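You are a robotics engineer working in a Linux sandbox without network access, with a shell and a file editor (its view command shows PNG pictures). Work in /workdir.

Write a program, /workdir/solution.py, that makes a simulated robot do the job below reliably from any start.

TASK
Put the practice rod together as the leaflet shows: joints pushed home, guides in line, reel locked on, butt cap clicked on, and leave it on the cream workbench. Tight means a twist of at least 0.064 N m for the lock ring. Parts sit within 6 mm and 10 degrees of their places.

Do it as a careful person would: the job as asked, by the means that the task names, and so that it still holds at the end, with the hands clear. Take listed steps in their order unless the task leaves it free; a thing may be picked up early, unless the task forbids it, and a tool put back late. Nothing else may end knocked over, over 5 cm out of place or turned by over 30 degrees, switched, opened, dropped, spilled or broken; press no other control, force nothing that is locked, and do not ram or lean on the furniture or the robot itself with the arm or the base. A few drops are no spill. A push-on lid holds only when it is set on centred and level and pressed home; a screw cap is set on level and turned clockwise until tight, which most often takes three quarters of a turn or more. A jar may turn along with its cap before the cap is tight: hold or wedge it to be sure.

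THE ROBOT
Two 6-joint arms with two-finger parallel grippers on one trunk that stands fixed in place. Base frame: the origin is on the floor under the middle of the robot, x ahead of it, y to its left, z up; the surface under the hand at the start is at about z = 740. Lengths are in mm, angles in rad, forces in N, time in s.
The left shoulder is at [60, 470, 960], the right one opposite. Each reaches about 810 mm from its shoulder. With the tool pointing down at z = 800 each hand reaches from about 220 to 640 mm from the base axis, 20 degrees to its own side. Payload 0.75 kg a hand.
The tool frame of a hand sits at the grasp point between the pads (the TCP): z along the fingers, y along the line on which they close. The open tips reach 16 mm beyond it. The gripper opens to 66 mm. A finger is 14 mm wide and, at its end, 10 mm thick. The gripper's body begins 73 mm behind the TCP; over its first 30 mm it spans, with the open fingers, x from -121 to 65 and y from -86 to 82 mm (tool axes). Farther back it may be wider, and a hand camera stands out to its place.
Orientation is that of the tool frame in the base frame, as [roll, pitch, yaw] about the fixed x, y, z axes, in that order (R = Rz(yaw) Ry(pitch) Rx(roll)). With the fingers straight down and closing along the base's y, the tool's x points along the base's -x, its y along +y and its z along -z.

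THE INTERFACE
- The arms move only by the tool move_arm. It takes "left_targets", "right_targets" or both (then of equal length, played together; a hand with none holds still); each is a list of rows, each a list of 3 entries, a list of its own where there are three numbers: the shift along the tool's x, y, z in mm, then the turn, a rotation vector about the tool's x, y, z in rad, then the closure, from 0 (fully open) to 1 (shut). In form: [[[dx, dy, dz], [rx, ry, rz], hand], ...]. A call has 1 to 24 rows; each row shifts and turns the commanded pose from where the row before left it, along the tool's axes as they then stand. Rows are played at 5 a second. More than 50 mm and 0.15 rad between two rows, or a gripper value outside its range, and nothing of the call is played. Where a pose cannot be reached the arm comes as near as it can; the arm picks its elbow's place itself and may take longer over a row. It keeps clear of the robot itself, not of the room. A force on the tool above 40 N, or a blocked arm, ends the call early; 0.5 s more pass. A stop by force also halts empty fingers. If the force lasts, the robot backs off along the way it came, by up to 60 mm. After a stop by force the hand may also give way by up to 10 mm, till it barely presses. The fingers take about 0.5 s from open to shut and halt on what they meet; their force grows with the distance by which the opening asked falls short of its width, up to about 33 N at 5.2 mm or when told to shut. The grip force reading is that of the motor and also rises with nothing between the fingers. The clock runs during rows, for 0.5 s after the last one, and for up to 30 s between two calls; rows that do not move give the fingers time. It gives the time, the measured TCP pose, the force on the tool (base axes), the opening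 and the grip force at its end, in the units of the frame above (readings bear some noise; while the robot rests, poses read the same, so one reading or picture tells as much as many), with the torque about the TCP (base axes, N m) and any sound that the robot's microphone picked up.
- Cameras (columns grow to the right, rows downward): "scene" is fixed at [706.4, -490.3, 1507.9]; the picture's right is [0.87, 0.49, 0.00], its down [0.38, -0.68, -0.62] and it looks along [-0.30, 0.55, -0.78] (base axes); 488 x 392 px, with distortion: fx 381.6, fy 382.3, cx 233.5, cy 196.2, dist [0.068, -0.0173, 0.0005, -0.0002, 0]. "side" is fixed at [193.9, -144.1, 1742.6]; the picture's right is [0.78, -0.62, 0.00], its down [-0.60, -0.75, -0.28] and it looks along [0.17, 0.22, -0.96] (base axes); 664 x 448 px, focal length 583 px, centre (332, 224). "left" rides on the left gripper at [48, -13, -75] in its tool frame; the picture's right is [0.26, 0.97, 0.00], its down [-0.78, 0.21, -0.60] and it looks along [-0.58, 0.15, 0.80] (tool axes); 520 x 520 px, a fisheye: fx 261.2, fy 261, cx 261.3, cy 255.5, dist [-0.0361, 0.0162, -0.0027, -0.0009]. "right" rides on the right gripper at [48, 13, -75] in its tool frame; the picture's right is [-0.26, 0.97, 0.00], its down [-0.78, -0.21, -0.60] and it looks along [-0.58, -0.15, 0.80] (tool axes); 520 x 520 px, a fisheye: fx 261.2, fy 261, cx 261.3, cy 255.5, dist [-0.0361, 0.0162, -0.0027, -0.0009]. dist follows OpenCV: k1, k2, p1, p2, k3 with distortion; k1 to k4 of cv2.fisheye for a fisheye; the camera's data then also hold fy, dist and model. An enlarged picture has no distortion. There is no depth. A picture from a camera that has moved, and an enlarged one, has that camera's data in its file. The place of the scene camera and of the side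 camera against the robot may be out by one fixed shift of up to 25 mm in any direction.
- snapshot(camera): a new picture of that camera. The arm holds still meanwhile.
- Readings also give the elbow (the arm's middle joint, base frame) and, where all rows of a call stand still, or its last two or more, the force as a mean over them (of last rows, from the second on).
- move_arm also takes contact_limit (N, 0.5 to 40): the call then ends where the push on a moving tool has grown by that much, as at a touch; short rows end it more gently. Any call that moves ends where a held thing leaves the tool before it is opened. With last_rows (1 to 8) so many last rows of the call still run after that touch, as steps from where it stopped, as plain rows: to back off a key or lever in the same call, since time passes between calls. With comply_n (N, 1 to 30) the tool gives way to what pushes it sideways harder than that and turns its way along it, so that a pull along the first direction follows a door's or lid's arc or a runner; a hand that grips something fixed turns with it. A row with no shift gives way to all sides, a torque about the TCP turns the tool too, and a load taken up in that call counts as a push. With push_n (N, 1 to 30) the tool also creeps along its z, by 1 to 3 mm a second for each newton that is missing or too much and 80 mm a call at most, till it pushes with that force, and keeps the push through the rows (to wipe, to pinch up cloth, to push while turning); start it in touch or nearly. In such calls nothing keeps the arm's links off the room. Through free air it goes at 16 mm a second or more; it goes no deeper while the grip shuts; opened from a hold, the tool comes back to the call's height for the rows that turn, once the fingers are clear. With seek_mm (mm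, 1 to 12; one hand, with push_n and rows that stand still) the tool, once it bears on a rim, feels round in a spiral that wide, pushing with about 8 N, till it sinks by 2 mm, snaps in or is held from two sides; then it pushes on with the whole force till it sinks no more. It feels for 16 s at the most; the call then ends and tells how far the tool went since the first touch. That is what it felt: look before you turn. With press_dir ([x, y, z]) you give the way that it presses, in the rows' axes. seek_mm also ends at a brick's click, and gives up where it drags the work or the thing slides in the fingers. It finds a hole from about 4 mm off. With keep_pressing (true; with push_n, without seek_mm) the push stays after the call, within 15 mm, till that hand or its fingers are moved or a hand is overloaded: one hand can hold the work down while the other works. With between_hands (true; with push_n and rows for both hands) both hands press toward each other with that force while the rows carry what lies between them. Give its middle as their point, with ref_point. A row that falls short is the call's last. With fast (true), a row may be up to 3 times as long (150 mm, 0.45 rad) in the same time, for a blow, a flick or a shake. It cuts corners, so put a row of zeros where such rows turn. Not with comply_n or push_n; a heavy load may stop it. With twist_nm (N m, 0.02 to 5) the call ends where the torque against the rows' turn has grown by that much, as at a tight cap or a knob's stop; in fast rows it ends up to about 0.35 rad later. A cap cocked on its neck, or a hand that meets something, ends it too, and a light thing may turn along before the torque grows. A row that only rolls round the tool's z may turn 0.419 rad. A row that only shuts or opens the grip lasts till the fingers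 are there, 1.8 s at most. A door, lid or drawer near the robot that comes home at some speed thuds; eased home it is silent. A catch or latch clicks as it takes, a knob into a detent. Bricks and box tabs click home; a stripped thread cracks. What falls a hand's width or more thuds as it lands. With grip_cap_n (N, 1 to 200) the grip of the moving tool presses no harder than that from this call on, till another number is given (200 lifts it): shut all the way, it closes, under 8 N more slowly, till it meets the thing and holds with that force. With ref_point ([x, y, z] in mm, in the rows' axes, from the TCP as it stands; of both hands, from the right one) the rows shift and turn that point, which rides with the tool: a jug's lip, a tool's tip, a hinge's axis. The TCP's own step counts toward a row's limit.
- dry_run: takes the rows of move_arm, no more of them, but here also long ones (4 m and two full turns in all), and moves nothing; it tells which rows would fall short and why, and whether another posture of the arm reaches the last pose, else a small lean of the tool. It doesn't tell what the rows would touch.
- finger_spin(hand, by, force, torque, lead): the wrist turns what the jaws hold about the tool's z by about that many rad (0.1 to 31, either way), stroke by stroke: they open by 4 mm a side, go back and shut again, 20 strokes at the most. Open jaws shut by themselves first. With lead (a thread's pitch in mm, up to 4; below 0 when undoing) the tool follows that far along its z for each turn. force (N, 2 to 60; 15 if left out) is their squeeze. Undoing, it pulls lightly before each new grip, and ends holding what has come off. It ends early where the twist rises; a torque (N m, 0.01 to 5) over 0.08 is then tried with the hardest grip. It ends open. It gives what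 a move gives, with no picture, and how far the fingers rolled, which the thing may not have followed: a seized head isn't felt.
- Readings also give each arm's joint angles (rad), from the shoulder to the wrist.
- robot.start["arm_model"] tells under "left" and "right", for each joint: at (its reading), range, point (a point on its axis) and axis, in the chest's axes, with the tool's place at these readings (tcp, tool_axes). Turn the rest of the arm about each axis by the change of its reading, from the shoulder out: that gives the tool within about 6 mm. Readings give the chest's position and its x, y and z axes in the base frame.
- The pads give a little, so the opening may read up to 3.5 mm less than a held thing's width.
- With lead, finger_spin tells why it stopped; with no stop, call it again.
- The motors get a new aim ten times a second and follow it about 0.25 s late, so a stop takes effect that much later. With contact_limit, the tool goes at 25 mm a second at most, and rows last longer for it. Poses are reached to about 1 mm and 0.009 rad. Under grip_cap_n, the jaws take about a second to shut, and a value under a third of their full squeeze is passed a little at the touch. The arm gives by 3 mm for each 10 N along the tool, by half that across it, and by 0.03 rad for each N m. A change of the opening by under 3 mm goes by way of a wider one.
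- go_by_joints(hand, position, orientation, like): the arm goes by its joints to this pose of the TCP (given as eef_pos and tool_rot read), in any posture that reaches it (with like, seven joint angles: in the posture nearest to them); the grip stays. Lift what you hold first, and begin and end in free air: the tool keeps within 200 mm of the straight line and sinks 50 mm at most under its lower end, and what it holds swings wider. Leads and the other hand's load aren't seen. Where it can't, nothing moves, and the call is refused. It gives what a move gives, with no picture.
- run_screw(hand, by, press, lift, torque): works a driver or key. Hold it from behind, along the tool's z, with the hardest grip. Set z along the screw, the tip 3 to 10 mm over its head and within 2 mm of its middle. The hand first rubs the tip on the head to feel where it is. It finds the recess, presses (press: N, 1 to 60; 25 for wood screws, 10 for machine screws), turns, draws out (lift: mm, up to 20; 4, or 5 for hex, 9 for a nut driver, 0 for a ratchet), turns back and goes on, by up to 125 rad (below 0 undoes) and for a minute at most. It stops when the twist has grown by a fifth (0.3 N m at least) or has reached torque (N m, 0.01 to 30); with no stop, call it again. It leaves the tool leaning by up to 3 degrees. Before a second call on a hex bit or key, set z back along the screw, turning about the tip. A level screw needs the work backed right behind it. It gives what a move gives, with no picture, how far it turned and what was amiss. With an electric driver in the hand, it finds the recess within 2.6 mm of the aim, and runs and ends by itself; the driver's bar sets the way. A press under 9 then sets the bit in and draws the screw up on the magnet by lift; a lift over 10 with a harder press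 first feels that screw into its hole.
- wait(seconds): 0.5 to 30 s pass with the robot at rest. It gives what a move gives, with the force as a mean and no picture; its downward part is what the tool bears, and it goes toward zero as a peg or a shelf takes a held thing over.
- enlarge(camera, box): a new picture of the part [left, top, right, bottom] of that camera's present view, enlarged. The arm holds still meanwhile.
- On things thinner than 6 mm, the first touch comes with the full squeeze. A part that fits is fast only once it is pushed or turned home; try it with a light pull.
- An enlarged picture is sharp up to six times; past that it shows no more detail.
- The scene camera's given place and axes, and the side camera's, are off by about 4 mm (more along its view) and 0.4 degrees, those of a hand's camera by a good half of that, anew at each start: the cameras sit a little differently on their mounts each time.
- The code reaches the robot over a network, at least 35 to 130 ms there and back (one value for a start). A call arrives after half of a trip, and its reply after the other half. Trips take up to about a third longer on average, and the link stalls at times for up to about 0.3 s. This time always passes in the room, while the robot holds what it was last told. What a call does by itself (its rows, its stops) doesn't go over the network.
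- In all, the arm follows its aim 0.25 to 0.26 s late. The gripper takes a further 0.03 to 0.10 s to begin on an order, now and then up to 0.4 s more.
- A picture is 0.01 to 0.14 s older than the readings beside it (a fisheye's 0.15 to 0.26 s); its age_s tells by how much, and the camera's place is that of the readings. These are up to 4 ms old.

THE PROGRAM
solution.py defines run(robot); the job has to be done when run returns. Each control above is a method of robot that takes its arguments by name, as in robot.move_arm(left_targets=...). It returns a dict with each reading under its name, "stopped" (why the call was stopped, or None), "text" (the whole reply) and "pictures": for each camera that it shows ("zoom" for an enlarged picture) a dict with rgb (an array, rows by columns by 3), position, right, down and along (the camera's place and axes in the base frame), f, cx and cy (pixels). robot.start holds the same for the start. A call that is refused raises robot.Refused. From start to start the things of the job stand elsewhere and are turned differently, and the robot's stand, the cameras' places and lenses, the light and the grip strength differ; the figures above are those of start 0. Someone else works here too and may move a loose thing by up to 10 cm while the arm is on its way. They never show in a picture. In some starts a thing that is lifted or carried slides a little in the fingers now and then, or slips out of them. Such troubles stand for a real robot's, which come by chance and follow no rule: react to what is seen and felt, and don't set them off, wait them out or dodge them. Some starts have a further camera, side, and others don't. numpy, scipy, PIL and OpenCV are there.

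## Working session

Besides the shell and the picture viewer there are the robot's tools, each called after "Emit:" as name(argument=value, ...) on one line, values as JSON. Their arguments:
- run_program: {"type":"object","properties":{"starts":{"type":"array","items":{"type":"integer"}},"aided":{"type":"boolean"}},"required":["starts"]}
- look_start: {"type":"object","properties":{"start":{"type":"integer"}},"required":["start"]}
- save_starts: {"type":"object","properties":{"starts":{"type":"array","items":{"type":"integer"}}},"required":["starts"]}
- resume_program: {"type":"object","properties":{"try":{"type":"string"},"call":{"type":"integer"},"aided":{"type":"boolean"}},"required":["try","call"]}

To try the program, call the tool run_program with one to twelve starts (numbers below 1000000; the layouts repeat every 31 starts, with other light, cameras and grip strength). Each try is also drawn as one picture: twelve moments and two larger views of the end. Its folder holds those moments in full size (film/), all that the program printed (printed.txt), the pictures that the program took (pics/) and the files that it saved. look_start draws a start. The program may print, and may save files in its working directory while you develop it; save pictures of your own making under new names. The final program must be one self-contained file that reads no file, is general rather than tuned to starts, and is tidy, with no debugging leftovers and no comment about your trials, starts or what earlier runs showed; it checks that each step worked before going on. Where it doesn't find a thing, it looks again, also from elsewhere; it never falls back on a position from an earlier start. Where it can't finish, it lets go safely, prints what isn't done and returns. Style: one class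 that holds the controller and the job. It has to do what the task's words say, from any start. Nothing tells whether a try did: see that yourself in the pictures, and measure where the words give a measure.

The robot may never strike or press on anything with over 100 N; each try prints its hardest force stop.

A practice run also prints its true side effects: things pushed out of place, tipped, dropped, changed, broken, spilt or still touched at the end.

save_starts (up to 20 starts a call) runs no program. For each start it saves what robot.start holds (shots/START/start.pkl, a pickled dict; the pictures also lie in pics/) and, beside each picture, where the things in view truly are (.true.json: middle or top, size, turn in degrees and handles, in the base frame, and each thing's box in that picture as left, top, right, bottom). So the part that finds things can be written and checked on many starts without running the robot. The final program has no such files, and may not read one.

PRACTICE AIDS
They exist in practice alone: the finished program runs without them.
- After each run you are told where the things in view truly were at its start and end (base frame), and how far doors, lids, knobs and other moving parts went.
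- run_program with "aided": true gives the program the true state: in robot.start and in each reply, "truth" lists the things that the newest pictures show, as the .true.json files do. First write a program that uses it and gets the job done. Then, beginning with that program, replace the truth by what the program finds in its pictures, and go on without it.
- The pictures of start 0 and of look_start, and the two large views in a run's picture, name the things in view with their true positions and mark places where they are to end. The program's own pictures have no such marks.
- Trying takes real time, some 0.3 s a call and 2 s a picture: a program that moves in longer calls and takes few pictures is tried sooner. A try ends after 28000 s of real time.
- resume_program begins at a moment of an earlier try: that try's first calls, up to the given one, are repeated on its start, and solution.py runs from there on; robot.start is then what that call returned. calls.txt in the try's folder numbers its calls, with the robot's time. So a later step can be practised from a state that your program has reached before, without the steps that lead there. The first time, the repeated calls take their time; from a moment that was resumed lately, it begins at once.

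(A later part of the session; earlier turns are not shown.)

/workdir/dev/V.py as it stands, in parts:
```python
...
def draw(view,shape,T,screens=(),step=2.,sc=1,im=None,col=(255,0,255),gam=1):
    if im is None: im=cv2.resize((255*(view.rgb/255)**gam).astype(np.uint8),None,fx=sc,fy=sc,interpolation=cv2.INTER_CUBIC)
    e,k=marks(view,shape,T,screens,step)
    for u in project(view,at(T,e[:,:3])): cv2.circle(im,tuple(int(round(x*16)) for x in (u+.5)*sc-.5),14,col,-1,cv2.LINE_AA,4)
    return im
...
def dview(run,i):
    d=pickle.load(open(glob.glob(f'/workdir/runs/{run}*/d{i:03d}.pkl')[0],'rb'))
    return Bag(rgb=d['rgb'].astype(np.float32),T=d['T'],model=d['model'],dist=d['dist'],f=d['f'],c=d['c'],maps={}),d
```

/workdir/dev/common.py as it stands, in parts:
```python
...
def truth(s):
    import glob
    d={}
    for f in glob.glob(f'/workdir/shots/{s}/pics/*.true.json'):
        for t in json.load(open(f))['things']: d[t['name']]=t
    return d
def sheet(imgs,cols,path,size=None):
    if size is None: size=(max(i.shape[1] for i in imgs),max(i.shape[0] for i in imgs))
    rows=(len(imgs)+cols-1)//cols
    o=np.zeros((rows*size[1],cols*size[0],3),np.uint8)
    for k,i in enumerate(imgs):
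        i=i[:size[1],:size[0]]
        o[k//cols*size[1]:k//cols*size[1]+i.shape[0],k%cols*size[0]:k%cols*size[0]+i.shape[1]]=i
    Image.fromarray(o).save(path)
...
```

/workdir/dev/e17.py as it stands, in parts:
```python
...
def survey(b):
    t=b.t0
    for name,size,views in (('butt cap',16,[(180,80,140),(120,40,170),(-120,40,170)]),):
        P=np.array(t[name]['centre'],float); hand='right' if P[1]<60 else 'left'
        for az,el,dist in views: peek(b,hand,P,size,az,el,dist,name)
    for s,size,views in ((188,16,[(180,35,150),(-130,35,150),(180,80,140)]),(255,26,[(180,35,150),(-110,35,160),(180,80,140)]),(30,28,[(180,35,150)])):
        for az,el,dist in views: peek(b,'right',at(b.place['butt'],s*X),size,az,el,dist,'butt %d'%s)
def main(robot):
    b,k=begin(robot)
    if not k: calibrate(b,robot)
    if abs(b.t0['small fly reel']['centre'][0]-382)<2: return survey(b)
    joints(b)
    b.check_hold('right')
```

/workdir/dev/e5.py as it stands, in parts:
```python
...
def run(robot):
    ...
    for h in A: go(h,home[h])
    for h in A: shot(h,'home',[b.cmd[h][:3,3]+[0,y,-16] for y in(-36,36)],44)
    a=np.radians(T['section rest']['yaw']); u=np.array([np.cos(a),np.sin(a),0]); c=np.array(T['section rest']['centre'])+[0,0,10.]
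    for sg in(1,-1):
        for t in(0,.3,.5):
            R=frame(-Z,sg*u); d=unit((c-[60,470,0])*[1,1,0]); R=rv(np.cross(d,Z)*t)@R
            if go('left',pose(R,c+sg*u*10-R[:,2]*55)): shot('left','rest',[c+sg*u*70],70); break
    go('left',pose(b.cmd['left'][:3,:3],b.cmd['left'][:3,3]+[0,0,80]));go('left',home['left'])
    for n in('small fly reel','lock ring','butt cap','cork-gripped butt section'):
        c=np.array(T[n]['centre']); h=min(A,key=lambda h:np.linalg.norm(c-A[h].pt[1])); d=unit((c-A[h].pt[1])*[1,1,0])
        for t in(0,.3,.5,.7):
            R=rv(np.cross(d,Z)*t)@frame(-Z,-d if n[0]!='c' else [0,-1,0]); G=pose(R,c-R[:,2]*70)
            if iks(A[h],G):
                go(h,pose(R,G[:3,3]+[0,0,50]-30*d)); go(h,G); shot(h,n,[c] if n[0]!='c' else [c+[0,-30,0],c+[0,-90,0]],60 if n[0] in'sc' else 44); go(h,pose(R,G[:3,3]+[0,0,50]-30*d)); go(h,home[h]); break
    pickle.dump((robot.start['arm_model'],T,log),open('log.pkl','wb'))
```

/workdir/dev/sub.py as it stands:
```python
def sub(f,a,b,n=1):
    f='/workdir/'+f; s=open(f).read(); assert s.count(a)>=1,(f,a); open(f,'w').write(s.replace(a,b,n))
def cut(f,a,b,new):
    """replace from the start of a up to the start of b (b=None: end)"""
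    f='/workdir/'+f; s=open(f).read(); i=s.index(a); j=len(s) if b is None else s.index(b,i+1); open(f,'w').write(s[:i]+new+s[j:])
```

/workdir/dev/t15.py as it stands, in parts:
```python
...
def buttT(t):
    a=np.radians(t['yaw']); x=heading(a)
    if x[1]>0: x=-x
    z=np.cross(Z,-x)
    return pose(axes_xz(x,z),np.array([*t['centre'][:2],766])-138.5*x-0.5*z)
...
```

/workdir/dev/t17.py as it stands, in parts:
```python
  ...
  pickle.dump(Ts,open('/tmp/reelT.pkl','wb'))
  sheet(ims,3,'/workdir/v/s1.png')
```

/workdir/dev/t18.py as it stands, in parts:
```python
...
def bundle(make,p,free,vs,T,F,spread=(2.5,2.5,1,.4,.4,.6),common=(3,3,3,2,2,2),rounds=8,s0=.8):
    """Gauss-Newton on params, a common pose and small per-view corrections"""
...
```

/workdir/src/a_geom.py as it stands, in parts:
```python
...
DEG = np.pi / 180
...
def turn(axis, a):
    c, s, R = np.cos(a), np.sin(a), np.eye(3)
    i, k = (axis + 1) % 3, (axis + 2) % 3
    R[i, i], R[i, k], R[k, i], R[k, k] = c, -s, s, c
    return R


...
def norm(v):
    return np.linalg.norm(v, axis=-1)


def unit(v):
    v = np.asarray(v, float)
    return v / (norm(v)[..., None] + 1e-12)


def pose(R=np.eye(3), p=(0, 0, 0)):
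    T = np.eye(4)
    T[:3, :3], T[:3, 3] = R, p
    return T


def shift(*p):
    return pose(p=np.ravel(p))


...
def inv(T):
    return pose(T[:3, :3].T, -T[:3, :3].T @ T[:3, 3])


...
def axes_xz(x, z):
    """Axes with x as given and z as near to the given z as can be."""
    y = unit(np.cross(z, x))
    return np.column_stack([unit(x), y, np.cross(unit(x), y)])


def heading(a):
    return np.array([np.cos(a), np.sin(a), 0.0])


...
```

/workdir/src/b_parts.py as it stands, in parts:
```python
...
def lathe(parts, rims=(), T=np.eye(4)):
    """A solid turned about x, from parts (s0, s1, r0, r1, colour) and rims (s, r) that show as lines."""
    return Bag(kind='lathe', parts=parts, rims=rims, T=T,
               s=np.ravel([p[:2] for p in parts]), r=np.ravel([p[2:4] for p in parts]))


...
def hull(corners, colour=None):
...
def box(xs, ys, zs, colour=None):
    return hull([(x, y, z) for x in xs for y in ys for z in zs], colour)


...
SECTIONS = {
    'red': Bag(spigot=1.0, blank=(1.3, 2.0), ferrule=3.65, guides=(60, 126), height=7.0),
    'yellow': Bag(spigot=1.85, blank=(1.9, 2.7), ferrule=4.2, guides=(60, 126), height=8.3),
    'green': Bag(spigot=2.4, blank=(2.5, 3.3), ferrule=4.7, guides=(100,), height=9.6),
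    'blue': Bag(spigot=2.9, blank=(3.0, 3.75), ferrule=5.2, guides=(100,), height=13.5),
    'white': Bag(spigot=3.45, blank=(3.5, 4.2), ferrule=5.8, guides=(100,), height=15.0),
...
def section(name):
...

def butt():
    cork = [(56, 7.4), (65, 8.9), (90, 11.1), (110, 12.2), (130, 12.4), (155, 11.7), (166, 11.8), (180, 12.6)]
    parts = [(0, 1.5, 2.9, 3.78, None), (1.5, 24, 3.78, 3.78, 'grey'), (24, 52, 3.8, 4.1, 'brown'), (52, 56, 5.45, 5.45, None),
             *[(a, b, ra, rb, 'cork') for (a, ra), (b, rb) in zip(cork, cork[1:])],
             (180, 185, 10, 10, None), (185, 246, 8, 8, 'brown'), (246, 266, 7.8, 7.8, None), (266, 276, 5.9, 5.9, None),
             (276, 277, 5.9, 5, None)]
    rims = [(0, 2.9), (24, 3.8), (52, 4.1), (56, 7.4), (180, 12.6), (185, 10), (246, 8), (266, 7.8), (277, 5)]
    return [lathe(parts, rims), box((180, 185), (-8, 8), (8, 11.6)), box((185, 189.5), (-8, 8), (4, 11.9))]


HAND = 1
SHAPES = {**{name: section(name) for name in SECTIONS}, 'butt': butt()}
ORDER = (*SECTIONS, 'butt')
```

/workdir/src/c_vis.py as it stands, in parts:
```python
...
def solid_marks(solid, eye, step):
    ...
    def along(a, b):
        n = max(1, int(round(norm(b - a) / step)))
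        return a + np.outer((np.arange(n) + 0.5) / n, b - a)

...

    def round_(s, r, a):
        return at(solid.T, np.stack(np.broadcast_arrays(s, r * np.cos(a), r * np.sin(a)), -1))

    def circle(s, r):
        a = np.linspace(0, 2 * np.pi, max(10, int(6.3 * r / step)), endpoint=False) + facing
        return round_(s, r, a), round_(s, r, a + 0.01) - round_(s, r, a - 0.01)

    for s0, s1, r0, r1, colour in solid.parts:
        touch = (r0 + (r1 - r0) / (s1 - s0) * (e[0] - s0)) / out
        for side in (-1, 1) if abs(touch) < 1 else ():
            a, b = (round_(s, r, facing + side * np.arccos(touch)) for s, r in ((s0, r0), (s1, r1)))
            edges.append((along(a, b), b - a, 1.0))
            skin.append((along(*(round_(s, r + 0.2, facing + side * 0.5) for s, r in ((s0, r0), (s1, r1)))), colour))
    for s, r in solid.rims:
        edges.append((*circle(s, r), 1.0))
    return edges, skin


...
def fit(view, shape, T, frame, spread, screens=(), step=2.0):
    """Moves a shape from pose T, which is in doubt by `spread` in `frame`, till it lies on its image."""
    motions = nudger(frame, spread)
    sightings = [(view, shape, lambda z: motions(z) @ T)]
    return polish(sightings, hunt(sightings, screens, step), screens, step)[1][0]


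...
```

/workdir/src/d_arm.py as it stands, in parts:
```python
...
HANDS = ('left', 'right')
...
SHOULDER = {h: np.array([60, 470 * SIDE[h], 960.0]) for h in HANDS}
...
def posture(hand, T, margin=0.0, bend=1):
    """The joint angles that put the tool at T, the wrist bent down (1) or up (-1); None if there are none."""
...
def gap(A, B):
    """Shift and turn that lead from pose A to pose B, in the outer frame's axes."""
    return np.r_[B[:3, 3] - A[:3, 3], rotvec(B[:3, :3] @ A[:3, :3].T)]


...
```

View /workdir/v/s1.png

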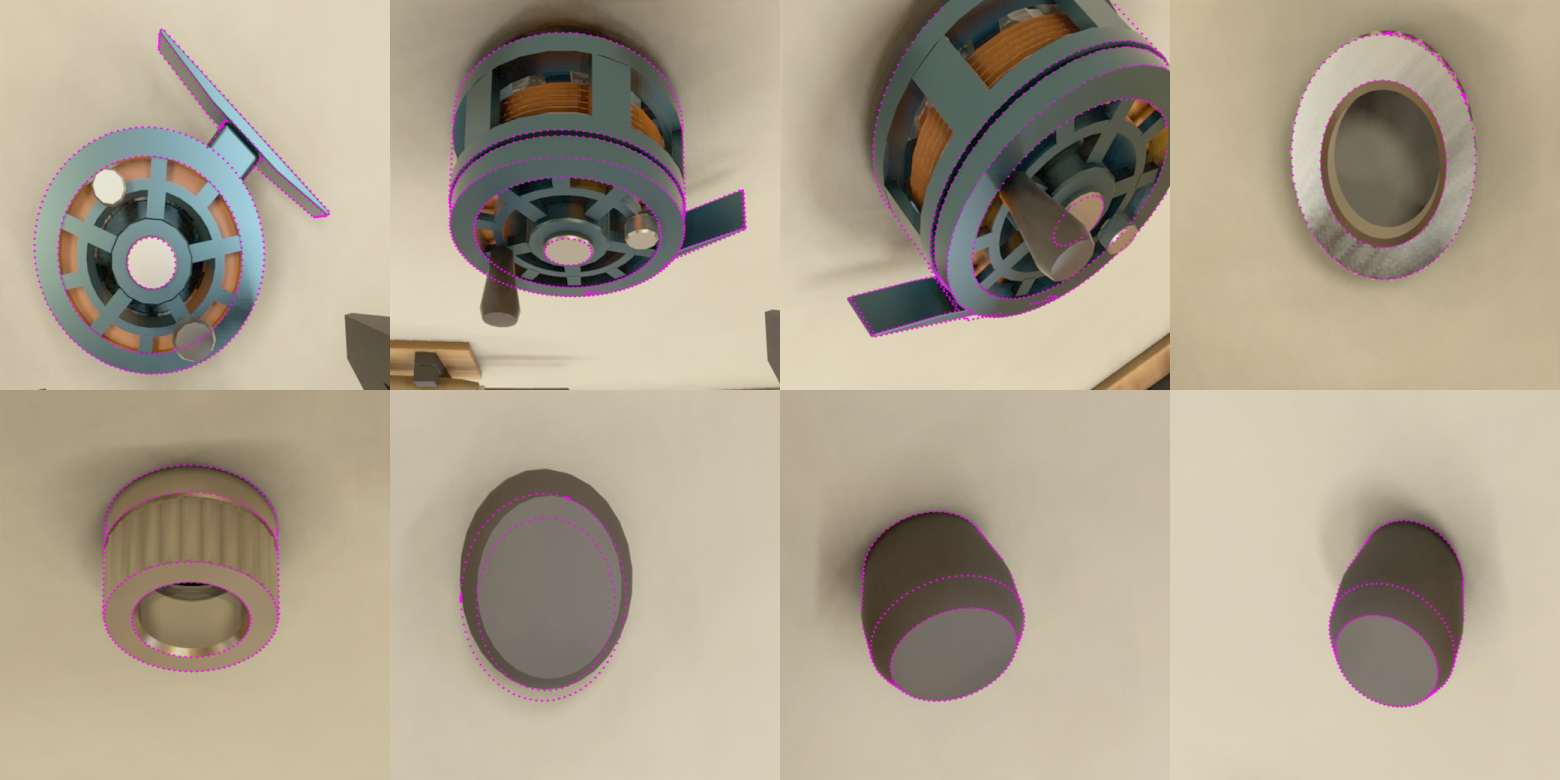

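```bash
cd /workdir/dev && cat > t19.py <<'E'
from V import *
from collections import Counter
C=Counter()
def lean_needed(h,c,z,foot=None):
    for lam in range(0,50,5):
        d=unit((np.r_[c,0]-SHOULDER[h])*[1,1,0])
        if foot is None: opts=[d,-d]
        else: opts=[heading(foot+r*DEG) for r in (0,15,-15,30,-30)]
        for x in opts:
            R=axes_xz(x,-Z)@turn(1,np.sign(x@d)*lam*DEG)
            if all(posture(h,pose(R,[*c,z+u]),.06) is not None for u in(0,60)): return lam
    return 99
for s in range(31):
    t=truth(s); C.update(t.keys()); r=t['small fly reel']; pv=[v for k,v in t.items() if 'spool' in k][0]['pivot']; d=np.subtract(r['centre'][:2],pv[:2]); a=np.arctan2(d[1],d[0])
    o='%2d front %d | reel %s foot %4.0f L%2d R%2d'%(s,t['cream workbench']['top'][0]-340,np.array(pv[:2]).astype(int),a/DEG,*[lean_needed(h,pv[:2],766,a) for h in HANDS])
    for n in ('lock ring','butt cap'):
        if n in t: c=t[n]['centre'][:2]; o+=' | %s %s L%2d R%2d'%(n[-4:],np.array(c).astype(int),*[lean_needed(h,c,761) for h in HANDS])
    print(o)
print([(k,v) for k,v in C.items() if 'banded' not in k])
E
python3 t19.py
```

```text
 0 front 185 | reel [ 461 -104] foot    8 L99 R 0 | ring [570  69] L20 R99 |  cap [ 418 -268] L99 R 0
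 1 front 185 | reel [353 -89] foot   18 L25 R 0 | ring [482 -82] L35 R 0 |  cap [562  14] L30 R40
 2 front 285 | reel [420 -25] foot  -31 L10 R 0 | ring [549 -43] L45 R20 |  cap [ 495 -268] L99 R 0
 3 front 235 | reel [402  20] foot   31 L 0 R 5 | ring [ 469 -116] L99 R 0 |  cap [ 473 -227] L99 R 0
 4 front 185 | reel [377  -6] foot   39 L 0 R 0 | ring [ 411 -102] L25 R 0 |  cap [ 335 -197] L99 R 0
 5 front 335 | reel [582 -65] foot  -18 L99 R25 | ring [ 452 -265] L99 R 0 |  cap [469 -72] L30 R 0
 6 front 235 | reel [493  83] foot  -27 L 0 R99 | ring [345 -57] L 5 R 0 |  cap [ 485 -271] L99 R 0
 7 front 235 | reel [556 -94] foot    0 L99 R10 | ring [410   5] L 0 R 0 |  cap [405 -79] L20 R 0
 8 front 235 | reel [565 -36] foot   18 L99 R25 | ring [ 425 -175] L99 R 0 |  cap [ 386 -334] L99 R 0
 9 front 185 | reel [429 -78] foot   18 L40 R 0 | ring [497  70] L 5 R35 |  cap [425  19] L 0 R10
10 front 185 | reel [311  57] foot    0 L 0 R 0 | ring [404 100] L 0 R25 |  cap [ 285 -316] L99 R 0
11 front 235 | reel [440  -6] foot    0 L10 R 5 | ring [480 -94] L40 R 0 |  cap [ 521 -318] L99 R 0
12 front 285 | reel [454  52] foot    0 L 0 R25 | ring [578  67] L20 R99 |  cap [565 -17] L40 R30
13 front 285 | reel [482   7] foot    0 L15 R15 | ring [ 440 -178] L99 R 0 |  cap [ 517 -123] L99 R 0
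14 front 185 | reel [457  84] foot    0 L 0 R35 | ring [307 133] L 0 R20 |  cap [439 -95] L30 R 0
15 front 235 | reel [495  58] foot    0 L 5 R35 | ring [ 473 -227] L99 R 0 |  cap [ 406 -259] L99 R 0
16 front 235 | reel [426 -29] foot    9 L10 R 0 | ring [511  17] L15 R25 |  cap [586  33] L30 R99
17 front 185 | reel [358 159] foot   -9 L 0 R99 | ring [583 202] L 0 R99 |  cap [402 -39] L10 R 0
18 front 235 | reel [341  66] foot  -18 L 0 R10 | ring [472  92] L 0 R40 |  cap [273 -79] L 0 R 0
19 front 235 | reel [483  35] foot  -18 L 5 R30 | ring [ 446 -138] L99 R 0 |  cap [ 501 -289] L99 R 0
20 front 335 | reel [514  64] foot   27 L10 R40 | ring [562  -9] L35 R30 |  cap [ 599 -255] L99 R 0
21 front 235 | reel [499  -7] foot   18 L25 R15 | ring [372  54] L 0 R10 |  cap [ 369 -159] L40 R 0
22 front 185 | reel [ 358 -121] foot   18 L99 R 0 | ring [ 299 -304] L99 R 0 |  cap [ 345 -447] L99 R 0
23 front 235 | reel [425 -13] foot   18 L 5 R 0 | ring [ 350 -213] L99 R 0 |  cap [403 -91] L25 R 0
24 front 185 | reel [459  51] foot  -31 L 0 R99 | ring [398 -53] L10 R 0 |  cap [ 364 -190] L99 R 0
25 front 185 | reel [493 -63] foot    8 L40 R 5 | ring [280 -83] L 5 R 0 |  cap [349 -51] L 5 R 0
26 front 285 | reel [570  45] foot  -27 L25 R99 | ring [490 -44] L25 R 5 |  cap [ 479 -370] L99 R 0
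27 front 235 | reel [467 -50] foot   18 L35 R 0 | ring [590 237] L 0 R99 |  cap [ 367 -103] L20 R 0
28 front 235 | reel [556 -33] foot   31 L99 R25 | ring [479 -57] L30 R 0 |  cap [ 665 -327] L99 R10
29 front 185 | reel [403  80] foot    0 L 0 R20 | ring [462 182] L 0 R99 |  cap [391 -99] L25 R 0
30 front 235 | reel [385  94] foot   -9 L 0 R25 | ring [381  -5] L 0 R 0 |  cap [ 422 -207] L99 R 0
[('cream workbench', 31), ('cork-gripped butt section', 31), ('small fly reel', 31), ('lock ring', 31), ('butt cap', 31), ('section rest', 31), ('blue small fly reel spool', 31), ('blue small fly reel drag knob', 4), ('grip rest', 27), ('leaflet', 15)]
```

```bash
cd /workdir/dev && python3 - <<'E'
from sub import *
cut('src/c_vis.py',"    for s0, s1, r0, r1, colour in solid.parts:\n        touch","    for s, r in solid.rims:","""    before = None
    for s0, s1, r0, r1, colour in solid.parts:
        touch = np.arccos(np.clip((r0 + (r1 - r0) / (s1 - s0) * (e[0] - s0)) / out, -1, 1))
        for side in (-1, 1):
            if 0 < touch < np.pi:
                a, b = (round_(s, r, facing + side * touch) for s, r in ((s0, r0), (s1, r1)))
                edges.append((along(a, b), b - a, 1.0))
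                skin.append((along(*(round_(s, r + 0.2, facing + side * 0.5) for s, r in ((s0, r0), (s1, r1)))), colour))
            if before and before[:2] == (s0, r0) and abs(touch - before[2]) * r0 > 2 * step:
                a = facing + side * np.linspace(touch, before[2], int(abs(touch - before[2]) * r0 / step))
                edges.append((round_(s0, r0, a), round_(s0, r0, a + 0.01) - round_(s0, r0, a - 0.01), 1.0))
                inside = round_(s0, 0.85 * r0, a)
                skin.append((inside + 2 * r0 * unit(eye - inside), colour))
        before = s1, r1, touch
""")
E
cat > t20.py <<'E'
from t18 import *
from t15 import buttT
T0=buttT(truth(4)['cork-gripped butt section'])
def hoodm(p):
    rc,rk,sk,a0,a1,za,b0,b1,zb0,zb,w,wa=p
    return [lathe([(160,166,11.7,11.8,'cork'),(166,180,11.8,rc,'cork'),(180,sk,rk,rk,None),(sk,215,8,8,'brown')],[(180,rc),(sk,rk)]),box((a0,a1),(-wa,wa),(8,za)),box((b0,b1),(-w,w),(zb0,zb))]
vs=[dview('022_start4',i)[0] for i in (4,5,6)]
p,Ts=bundle(hoodm,[12.9,10.3,185,180.5,184.7,11.6,185.3,189.5,4.5,12,8.3,8.3],list(range(12)),vs,T0,T0@shift(185,0,0),spread=(2.5,2.5,2.5,.5,.4,.4)); ims=[draw(v,hoodm(p),M,step=.7,gam=.6) for v,M in zip(vs,Ts)]
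def endm(p):
    s0,rt,s1,rs,c,L=p
    return [lathe([(225,s0,8,8,'brown'),(s0,s1,rt,rt,None),(s1,L-1,rs,rs,None),(L-1,L,rs,c,None)],[(s0,8),(s1,rt),(L,c)])]
vs=[dview('022_start4',i)[0] for i in (7,8,9)]
p,Ts=bundle(endm,[246,7.8,266,5.9,5,277],[0,1,2,3,4],vs,T0,T0@shift(260,0,0),spread=(2.5,2.5,2.5,.01,.4,.4),common=(3,3,3,.01,1,1)); ims+=[draw(v,endm(p),M,step=.7,gam=.8) for v,M in zip(vs,Ts)]
def capm(p):
    r0,s1,r1,s2,r2,L,r3=p
    return [lathe([(0,s1,r0,r1,'black'),(s1,s2,r1,r2,'black'),(s2,L,r2,r3,'black')],[(0,r0),(L,r3)])]
vs=[dview('022_start4',i)[0] for i in (1,2,3)]; T=pose(axes_xz(Z,X),(335,-197,740))
p,Ts=bundle(capm,[10.8,8.8,13.1,15.5,13.1,20,10.8],[0,1,2,3,4,6],vs,T,T@shift(8,0,0),spread=(2,2.5,2.5,.01,.2,.2),common=(.1,2,2,.01,.01,.01)); ims+=[draw(v,capm(p),M,step=1.,gam=.5) for v,M in zip(vs,Ts)]
sheet([cv2.resize(i,None,fx=.8,fy=.8,interpolation=cv2.INTER_AREA) for i in ims],3,'/workdir/v/s1.png')
E
python3 t20.py | grep '^p'
```

```text
p [ 12.35  10.1  184.96 180.4  184.94  11.82 185.38 189.19   4.3   11.95   7.84   7.71] edges [0.51 0.65 0.44]
p [245.5    8.09 265.82   6.02   4.81 277.  ] edges [0.69 0.45 0.41]
p [11.    9.04 13.48 15.99 13.46 20.   10.99] edges [1.   0.98 0.98]
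```

View /workdir/v/s1.png

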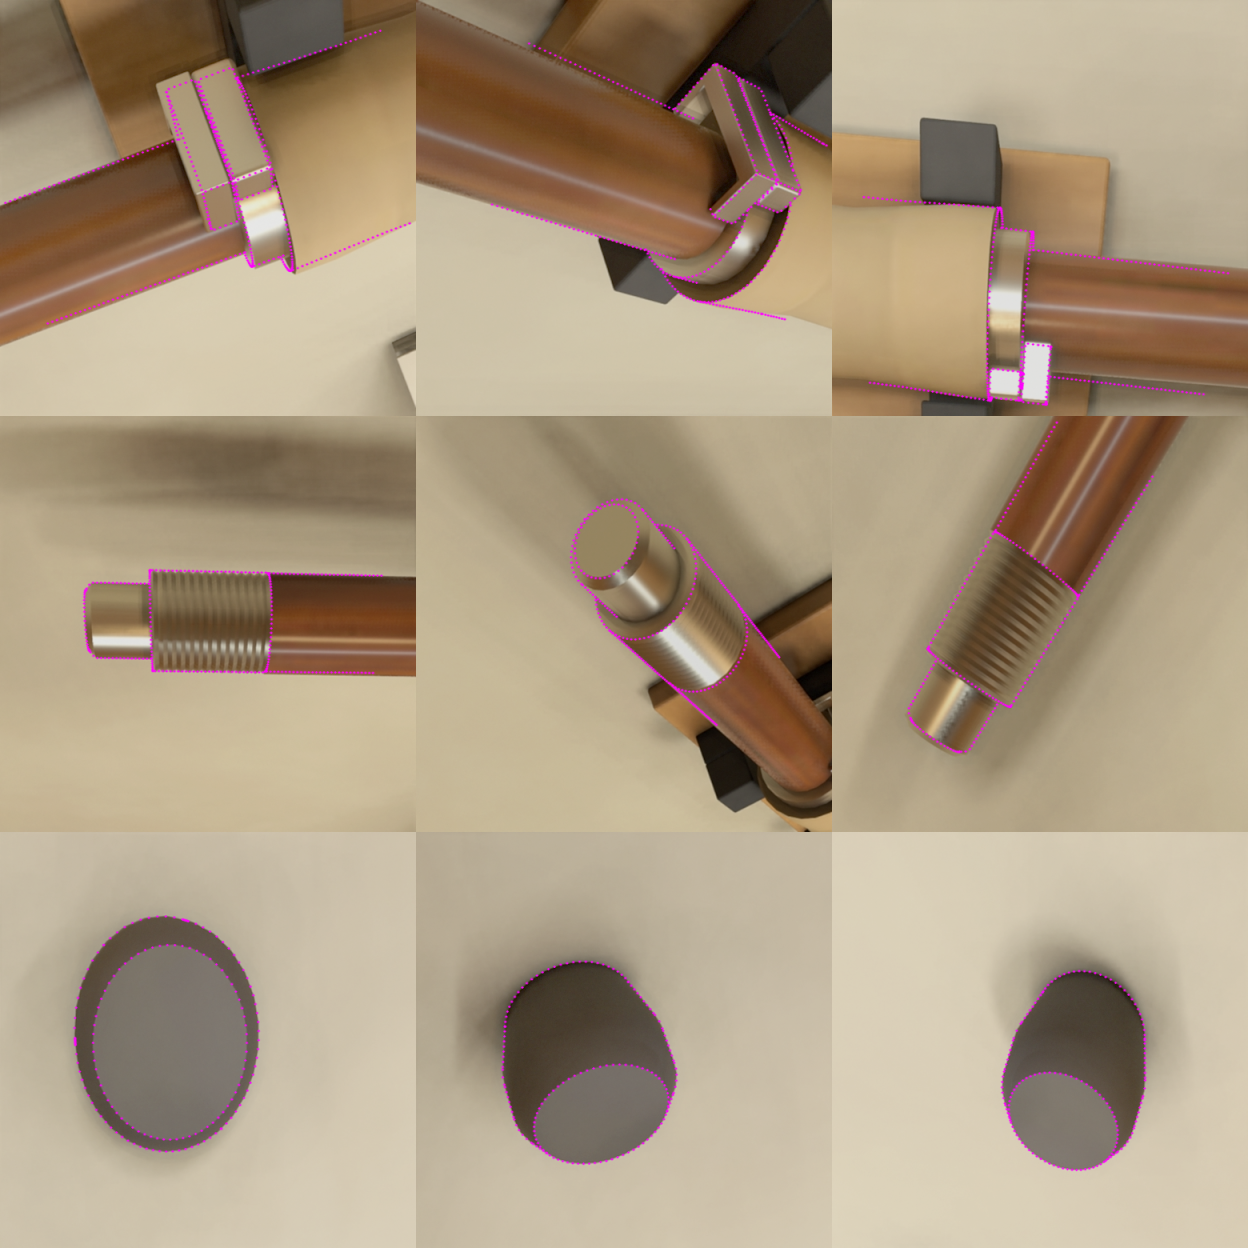

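```bash
cd /workdir/dev && python3 - <<'E'
from sub import *
sub('dev/t20.py',"rc,rk,sk,a0,a1,za,b0,b1,zb0,zb,w,wa=p","rc,rk,sk,a0,a1,za,b0,b1,zb0,zb,w,wa,wb,zs,rs,za0=p")
sub('dev/t20.py',"(sk,215,8,8,'brown')],[(180,rc),(sk,rk)]),box((a0,a1),(-wa,wa),(8,za))","(sk,215,rs,rs,'brown')],[(180,rc),(sk,rk)]),box((186,230),(-wb,wb),(3,zs)),box((a0,a1),(-wa,wa),(za0,za))")
sub('dev/t20.py',"[12.9,10.3,185,180.5,184.7,11.6,185.3,189.5,4.5,12,8.3,8.3],list(range(12))","[12.9,10.3,185,180.5,184.9,12,185.3,189.3,4.5,12.3,8.8,8.6,6,8.5,8.2,8.3],list(range(16))")
cut('dev/t20.py',"def capm",None,"sheet(ims,3,'/workdir/v/s1.png')\n")
sub('dev/t20.py',"s0,rt,s1,rs,c,L=p","s0,rt,s1,rs,c,L,r0,sc=p")
sub('dev/t20.py',"[lathe([(225,s0,8,8,'brown'),(s0,s1,rt,rt,None),(s1,L-1,rs,rs,None),(L-1,L,rs,c,None)],[(s0,8),(s1,rt),(L,c)])]","[lathe([(225,s0,r0,r0,'brown'),(s0,s1,rt,rt,None),(s1,sc,rs,rs,None),(sc,L,rs,c,None)],[(s0,r0),(s1,rt),(L,c)])]")
sub('dev/t20.py',"[246,7.8,266,5.9,5,277],[0,1,2,3,4]","[245.5,8,266,6,4.9,277,8.3,276],[0,1,2,3,4,6,7]")
E
python3 t20.py | grep '^p'
```

```text
p [ 12.75  10.37 184.96 180.16 185.08  12.29 185.1  188.96   4.75  12.28   8.52   8.07   6.02   9.1    8.17   8.21] edges [0.42 0.57 0.32]
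p [246.1    7.96 265.93   5.89   4.62 277.     8.07 275.95] edges [0.82 0.54 0.36]
```

View /workdir/v/s1.png

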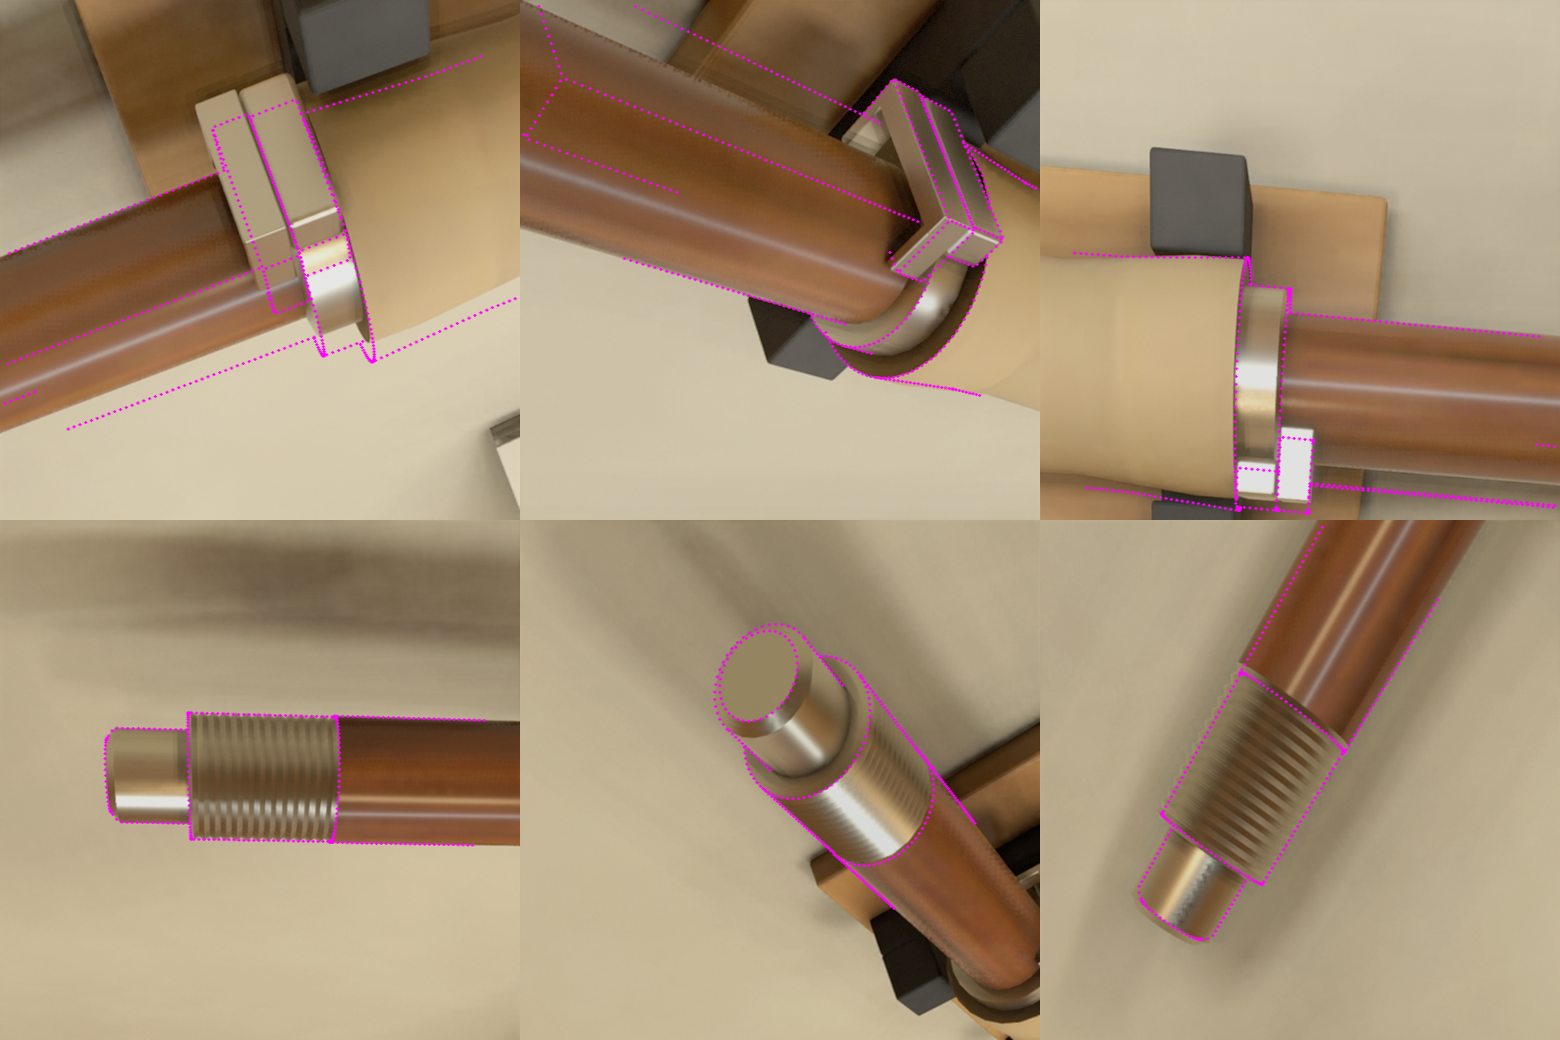

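```bash
cd /workdir/dev && python3 - <<'E'
from sub import *
cut('src/b_parts.py',"def butt():",None,'''def butt():
    cork = [(56, 7.4), (65, 8.9), (90, 11.1), (110, 12.2), (130, 12.4), (155, 11.7), (166, 11.8), (180, 12.7)]
    parts = [(0, 1.5, 2.9, 3.78, None), (1.5, 24, 3.78, 3.78, 'grey'), (24, 52, 3.8, 4.1, 'brown'), (52, 56, 5.45, 5.45, None),
             *[(a, b, ra, rb, 'cork') for (a, ra), (b, rb) in zip(cork, cork[1:])],
             (180, 185, 10.2, 10.2, None), (185, 246, 8, 8, 'brown'), (246, 266, 7.9, 7.9, None), (266, 276, 5.9, 5.9, None),
             (276, 277, 5.9, 4.7, None)]
    rims = [(0, 2.9), (24, 3.8), (52, 4.1), (56, 7.4), (180, 12.7), (185, 10.2), (246, 8), (266, 7.9), (277, 4.7)]
    return [lathe(parts, rims), box((180.4, 185), (-8.1, 8.1), (8.1, 11.9)), box((185.3, 189.1), (-8.3, 8.3), (4.3, 12))]


def reel():
    """Origin in the middle of the foot's sole, x along the foot, y toward the handle, z toward the spool."""
    drum = lathe([(-12, 12, 30.6, 30.6, None), (12, 13, 27, 27, None), (13, 18, 30.3, 30.3, 'teal')],
                 [(-12, 30.6), (12, 30.6), (13, 30.3), (18, 30.3), (18.05, 24.3), (21, 6.2)], pose(axes_xz(Y, Z), HUB))
    foot = [(i * x, k * 6.15, z) for x, z in ((TOE, 0), (TOE, 1.1), (6.5, 3.4)) for i in (-1, 1) for k in (-1, 1)]
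    return [drum, hull(foot, 'teal'), box((-6.2, 6.2), (-7, 7), (3.4, 12.8), 'teal')]


# Ring and cap have their origin in the mouth, with x toward the top.
HAND = 1
HUB, TOE = 42.8 * Z, 31.0
SHAPES = {**{name: section(name) for name in SECTIONS}, 'butt': butt(), 'reel': reel(),
          'ring': [lathe([(0, 16, 14.2, 14.2, None)], [(0, 14.2), (4.7, 14.2), (16, 14.1), (16.05, 9.6)])],
          'cap': [lathe([(0, 9, 11, 13.5, 'black'), (9, 16, 13.5, 13.5, 'black'), (16, 20, 13.5, 11, 'black')], [(0, 11), (20, 11)])]}
ORDER = (*SECTIONS, 'butt')
''')
E
cat > t21.py <<'E'
from V import *
from t15 import buttT
T0=buttT(truth(4)['cork-gripped butt section']); ims=[]
for i,s in ((4,185),(5,185),(6,185),(7,260),(8,260),(9,260)):
    v,d=dview('022_start4',i); F=T0@shift(s,0,0); best=None; rng=np.random.default_rng(0)
    for k in range(14):
        f=fit(v,SHAPES['butt'],shift(rng.normal(0,3,3))@T0,F,(3,3,3,1,1,1),step=1)
        if best is None or f.edges>best.edges: best=f
    f=best; print(i,'%.2f'%f.edges,gap(F,f.T@inv(T0)@F)*[1,1,1,57,57,57],'f',v.f,'c',v.c,'dist',norm(F[:3,3]-v.T[:3,3]).round(),posture('right',d['tools']['right']))
    ims.append(cv2.resize(draw(v,SHAPES['butt'],f.T,step=.7,gam=.7),None,fx=.75,fy=.75,interpolation=cv2.INTER_AREA))
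sheet(ims,3,'/workdir/v/s1.png')
E
python3 t21.py
```

```text
white-banded rod section {'centre': [445.0, 301.0, 766.0], 'size': [15.0, 25.0, 200.0], 'yaw': 83.0, 'tilt': 89, 'foot_top_z': [757.0, 775.0]}
cork-gripped butt section {'centre': [551.0, -153.0, 766.0], 'size': [25.0, 25.0, 277.0], 'yaw': -94.0, 'tilt': 89, 'foot_top_z': [750.0, 782.0]}
small fly reel {'centre': [382.0, -2.0, 758.0], 'size': [24.0, 74.0, 63.0], 'yaw': -177.0, 'tilt': 90, 'foot_top_z': [746.0, 770.0]}
butt cap {'centre': [335.0, -197.0, 750.0], 'size': [26.0, 26.0, 20.0], 'yaw': 73.0, 'tilt': 0, 'foot_top_z': [740.0, 760.0]}
blue small fly reel spool {'centre': [378.0, -7.0, 775.0], 'handles': [[384.0, -25.0, 788.0]], 'moves': 'turns', 'axis': [0.0, 0.0, 1.0], 'pivot': [377.0, -6.0, 764.0], 'now': 0.0, 'shut_open': [0.0, 360.0]}
blue small fly reel drag knob {'centre': [377.0, -6.0, 743.0], 'handles': [[377.0, -6.0, 743.0]], 'moves': 'turns', 'axis': [0.0, 0.0, -1.0], 'pivot': [377.0, -6.0, 743.0], 'now': 0.0, 'shut_open': [0.0, 300.0]}
4 0.89 [-9.97  0.61  3.2  -0.78 -1.6   0.78] f [1224. 1224.] c [308.6 815.4] dist 152.0 [ 0.66  0.49  1.91 -1.44  0.37  2.02]
5 0.89 [-10.27  -1.15   3.04  -0.27  -1.34   0.94] f [1203.8 1203.8] c [308.3 831.4] dist 150.0 [ 0.29  0.53  1.84  1.33  0.48 -1.66]
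6 0.90 [-9.94 -0.61  2.88 -1.29 -1.86 -0.06] f [868.2 868.2] c [256.  983.5] dist 141.0 [ 0.59  0.6   1.51 -0.1   0.91 -2.76]
7 0.96 [-8.06  0.79  2.39 -0.32 -0.05  1.14] f [925.8 925.8] c [291.5 678.7] dist 150.0 [ 0.58  0.43  2.02 -1.52  0.37  1.7 ]
8 0.78 [-9.95 -1.05  4.09 -1.69 -0.15 -0.04] f [1125.3 1125.3] c [292.6 787. ] dist 153.0 [ 0.05  0.6   1.69  1.03  0.91 -1.79]
9 0.66 [-8.6   0.68  0.71  1.56 -0.12  0.38] f [986.8 986.8] c [290.  718.8] dist 141.0 [0.28 0.66 1.39 0.2  0.98 0.94]
```

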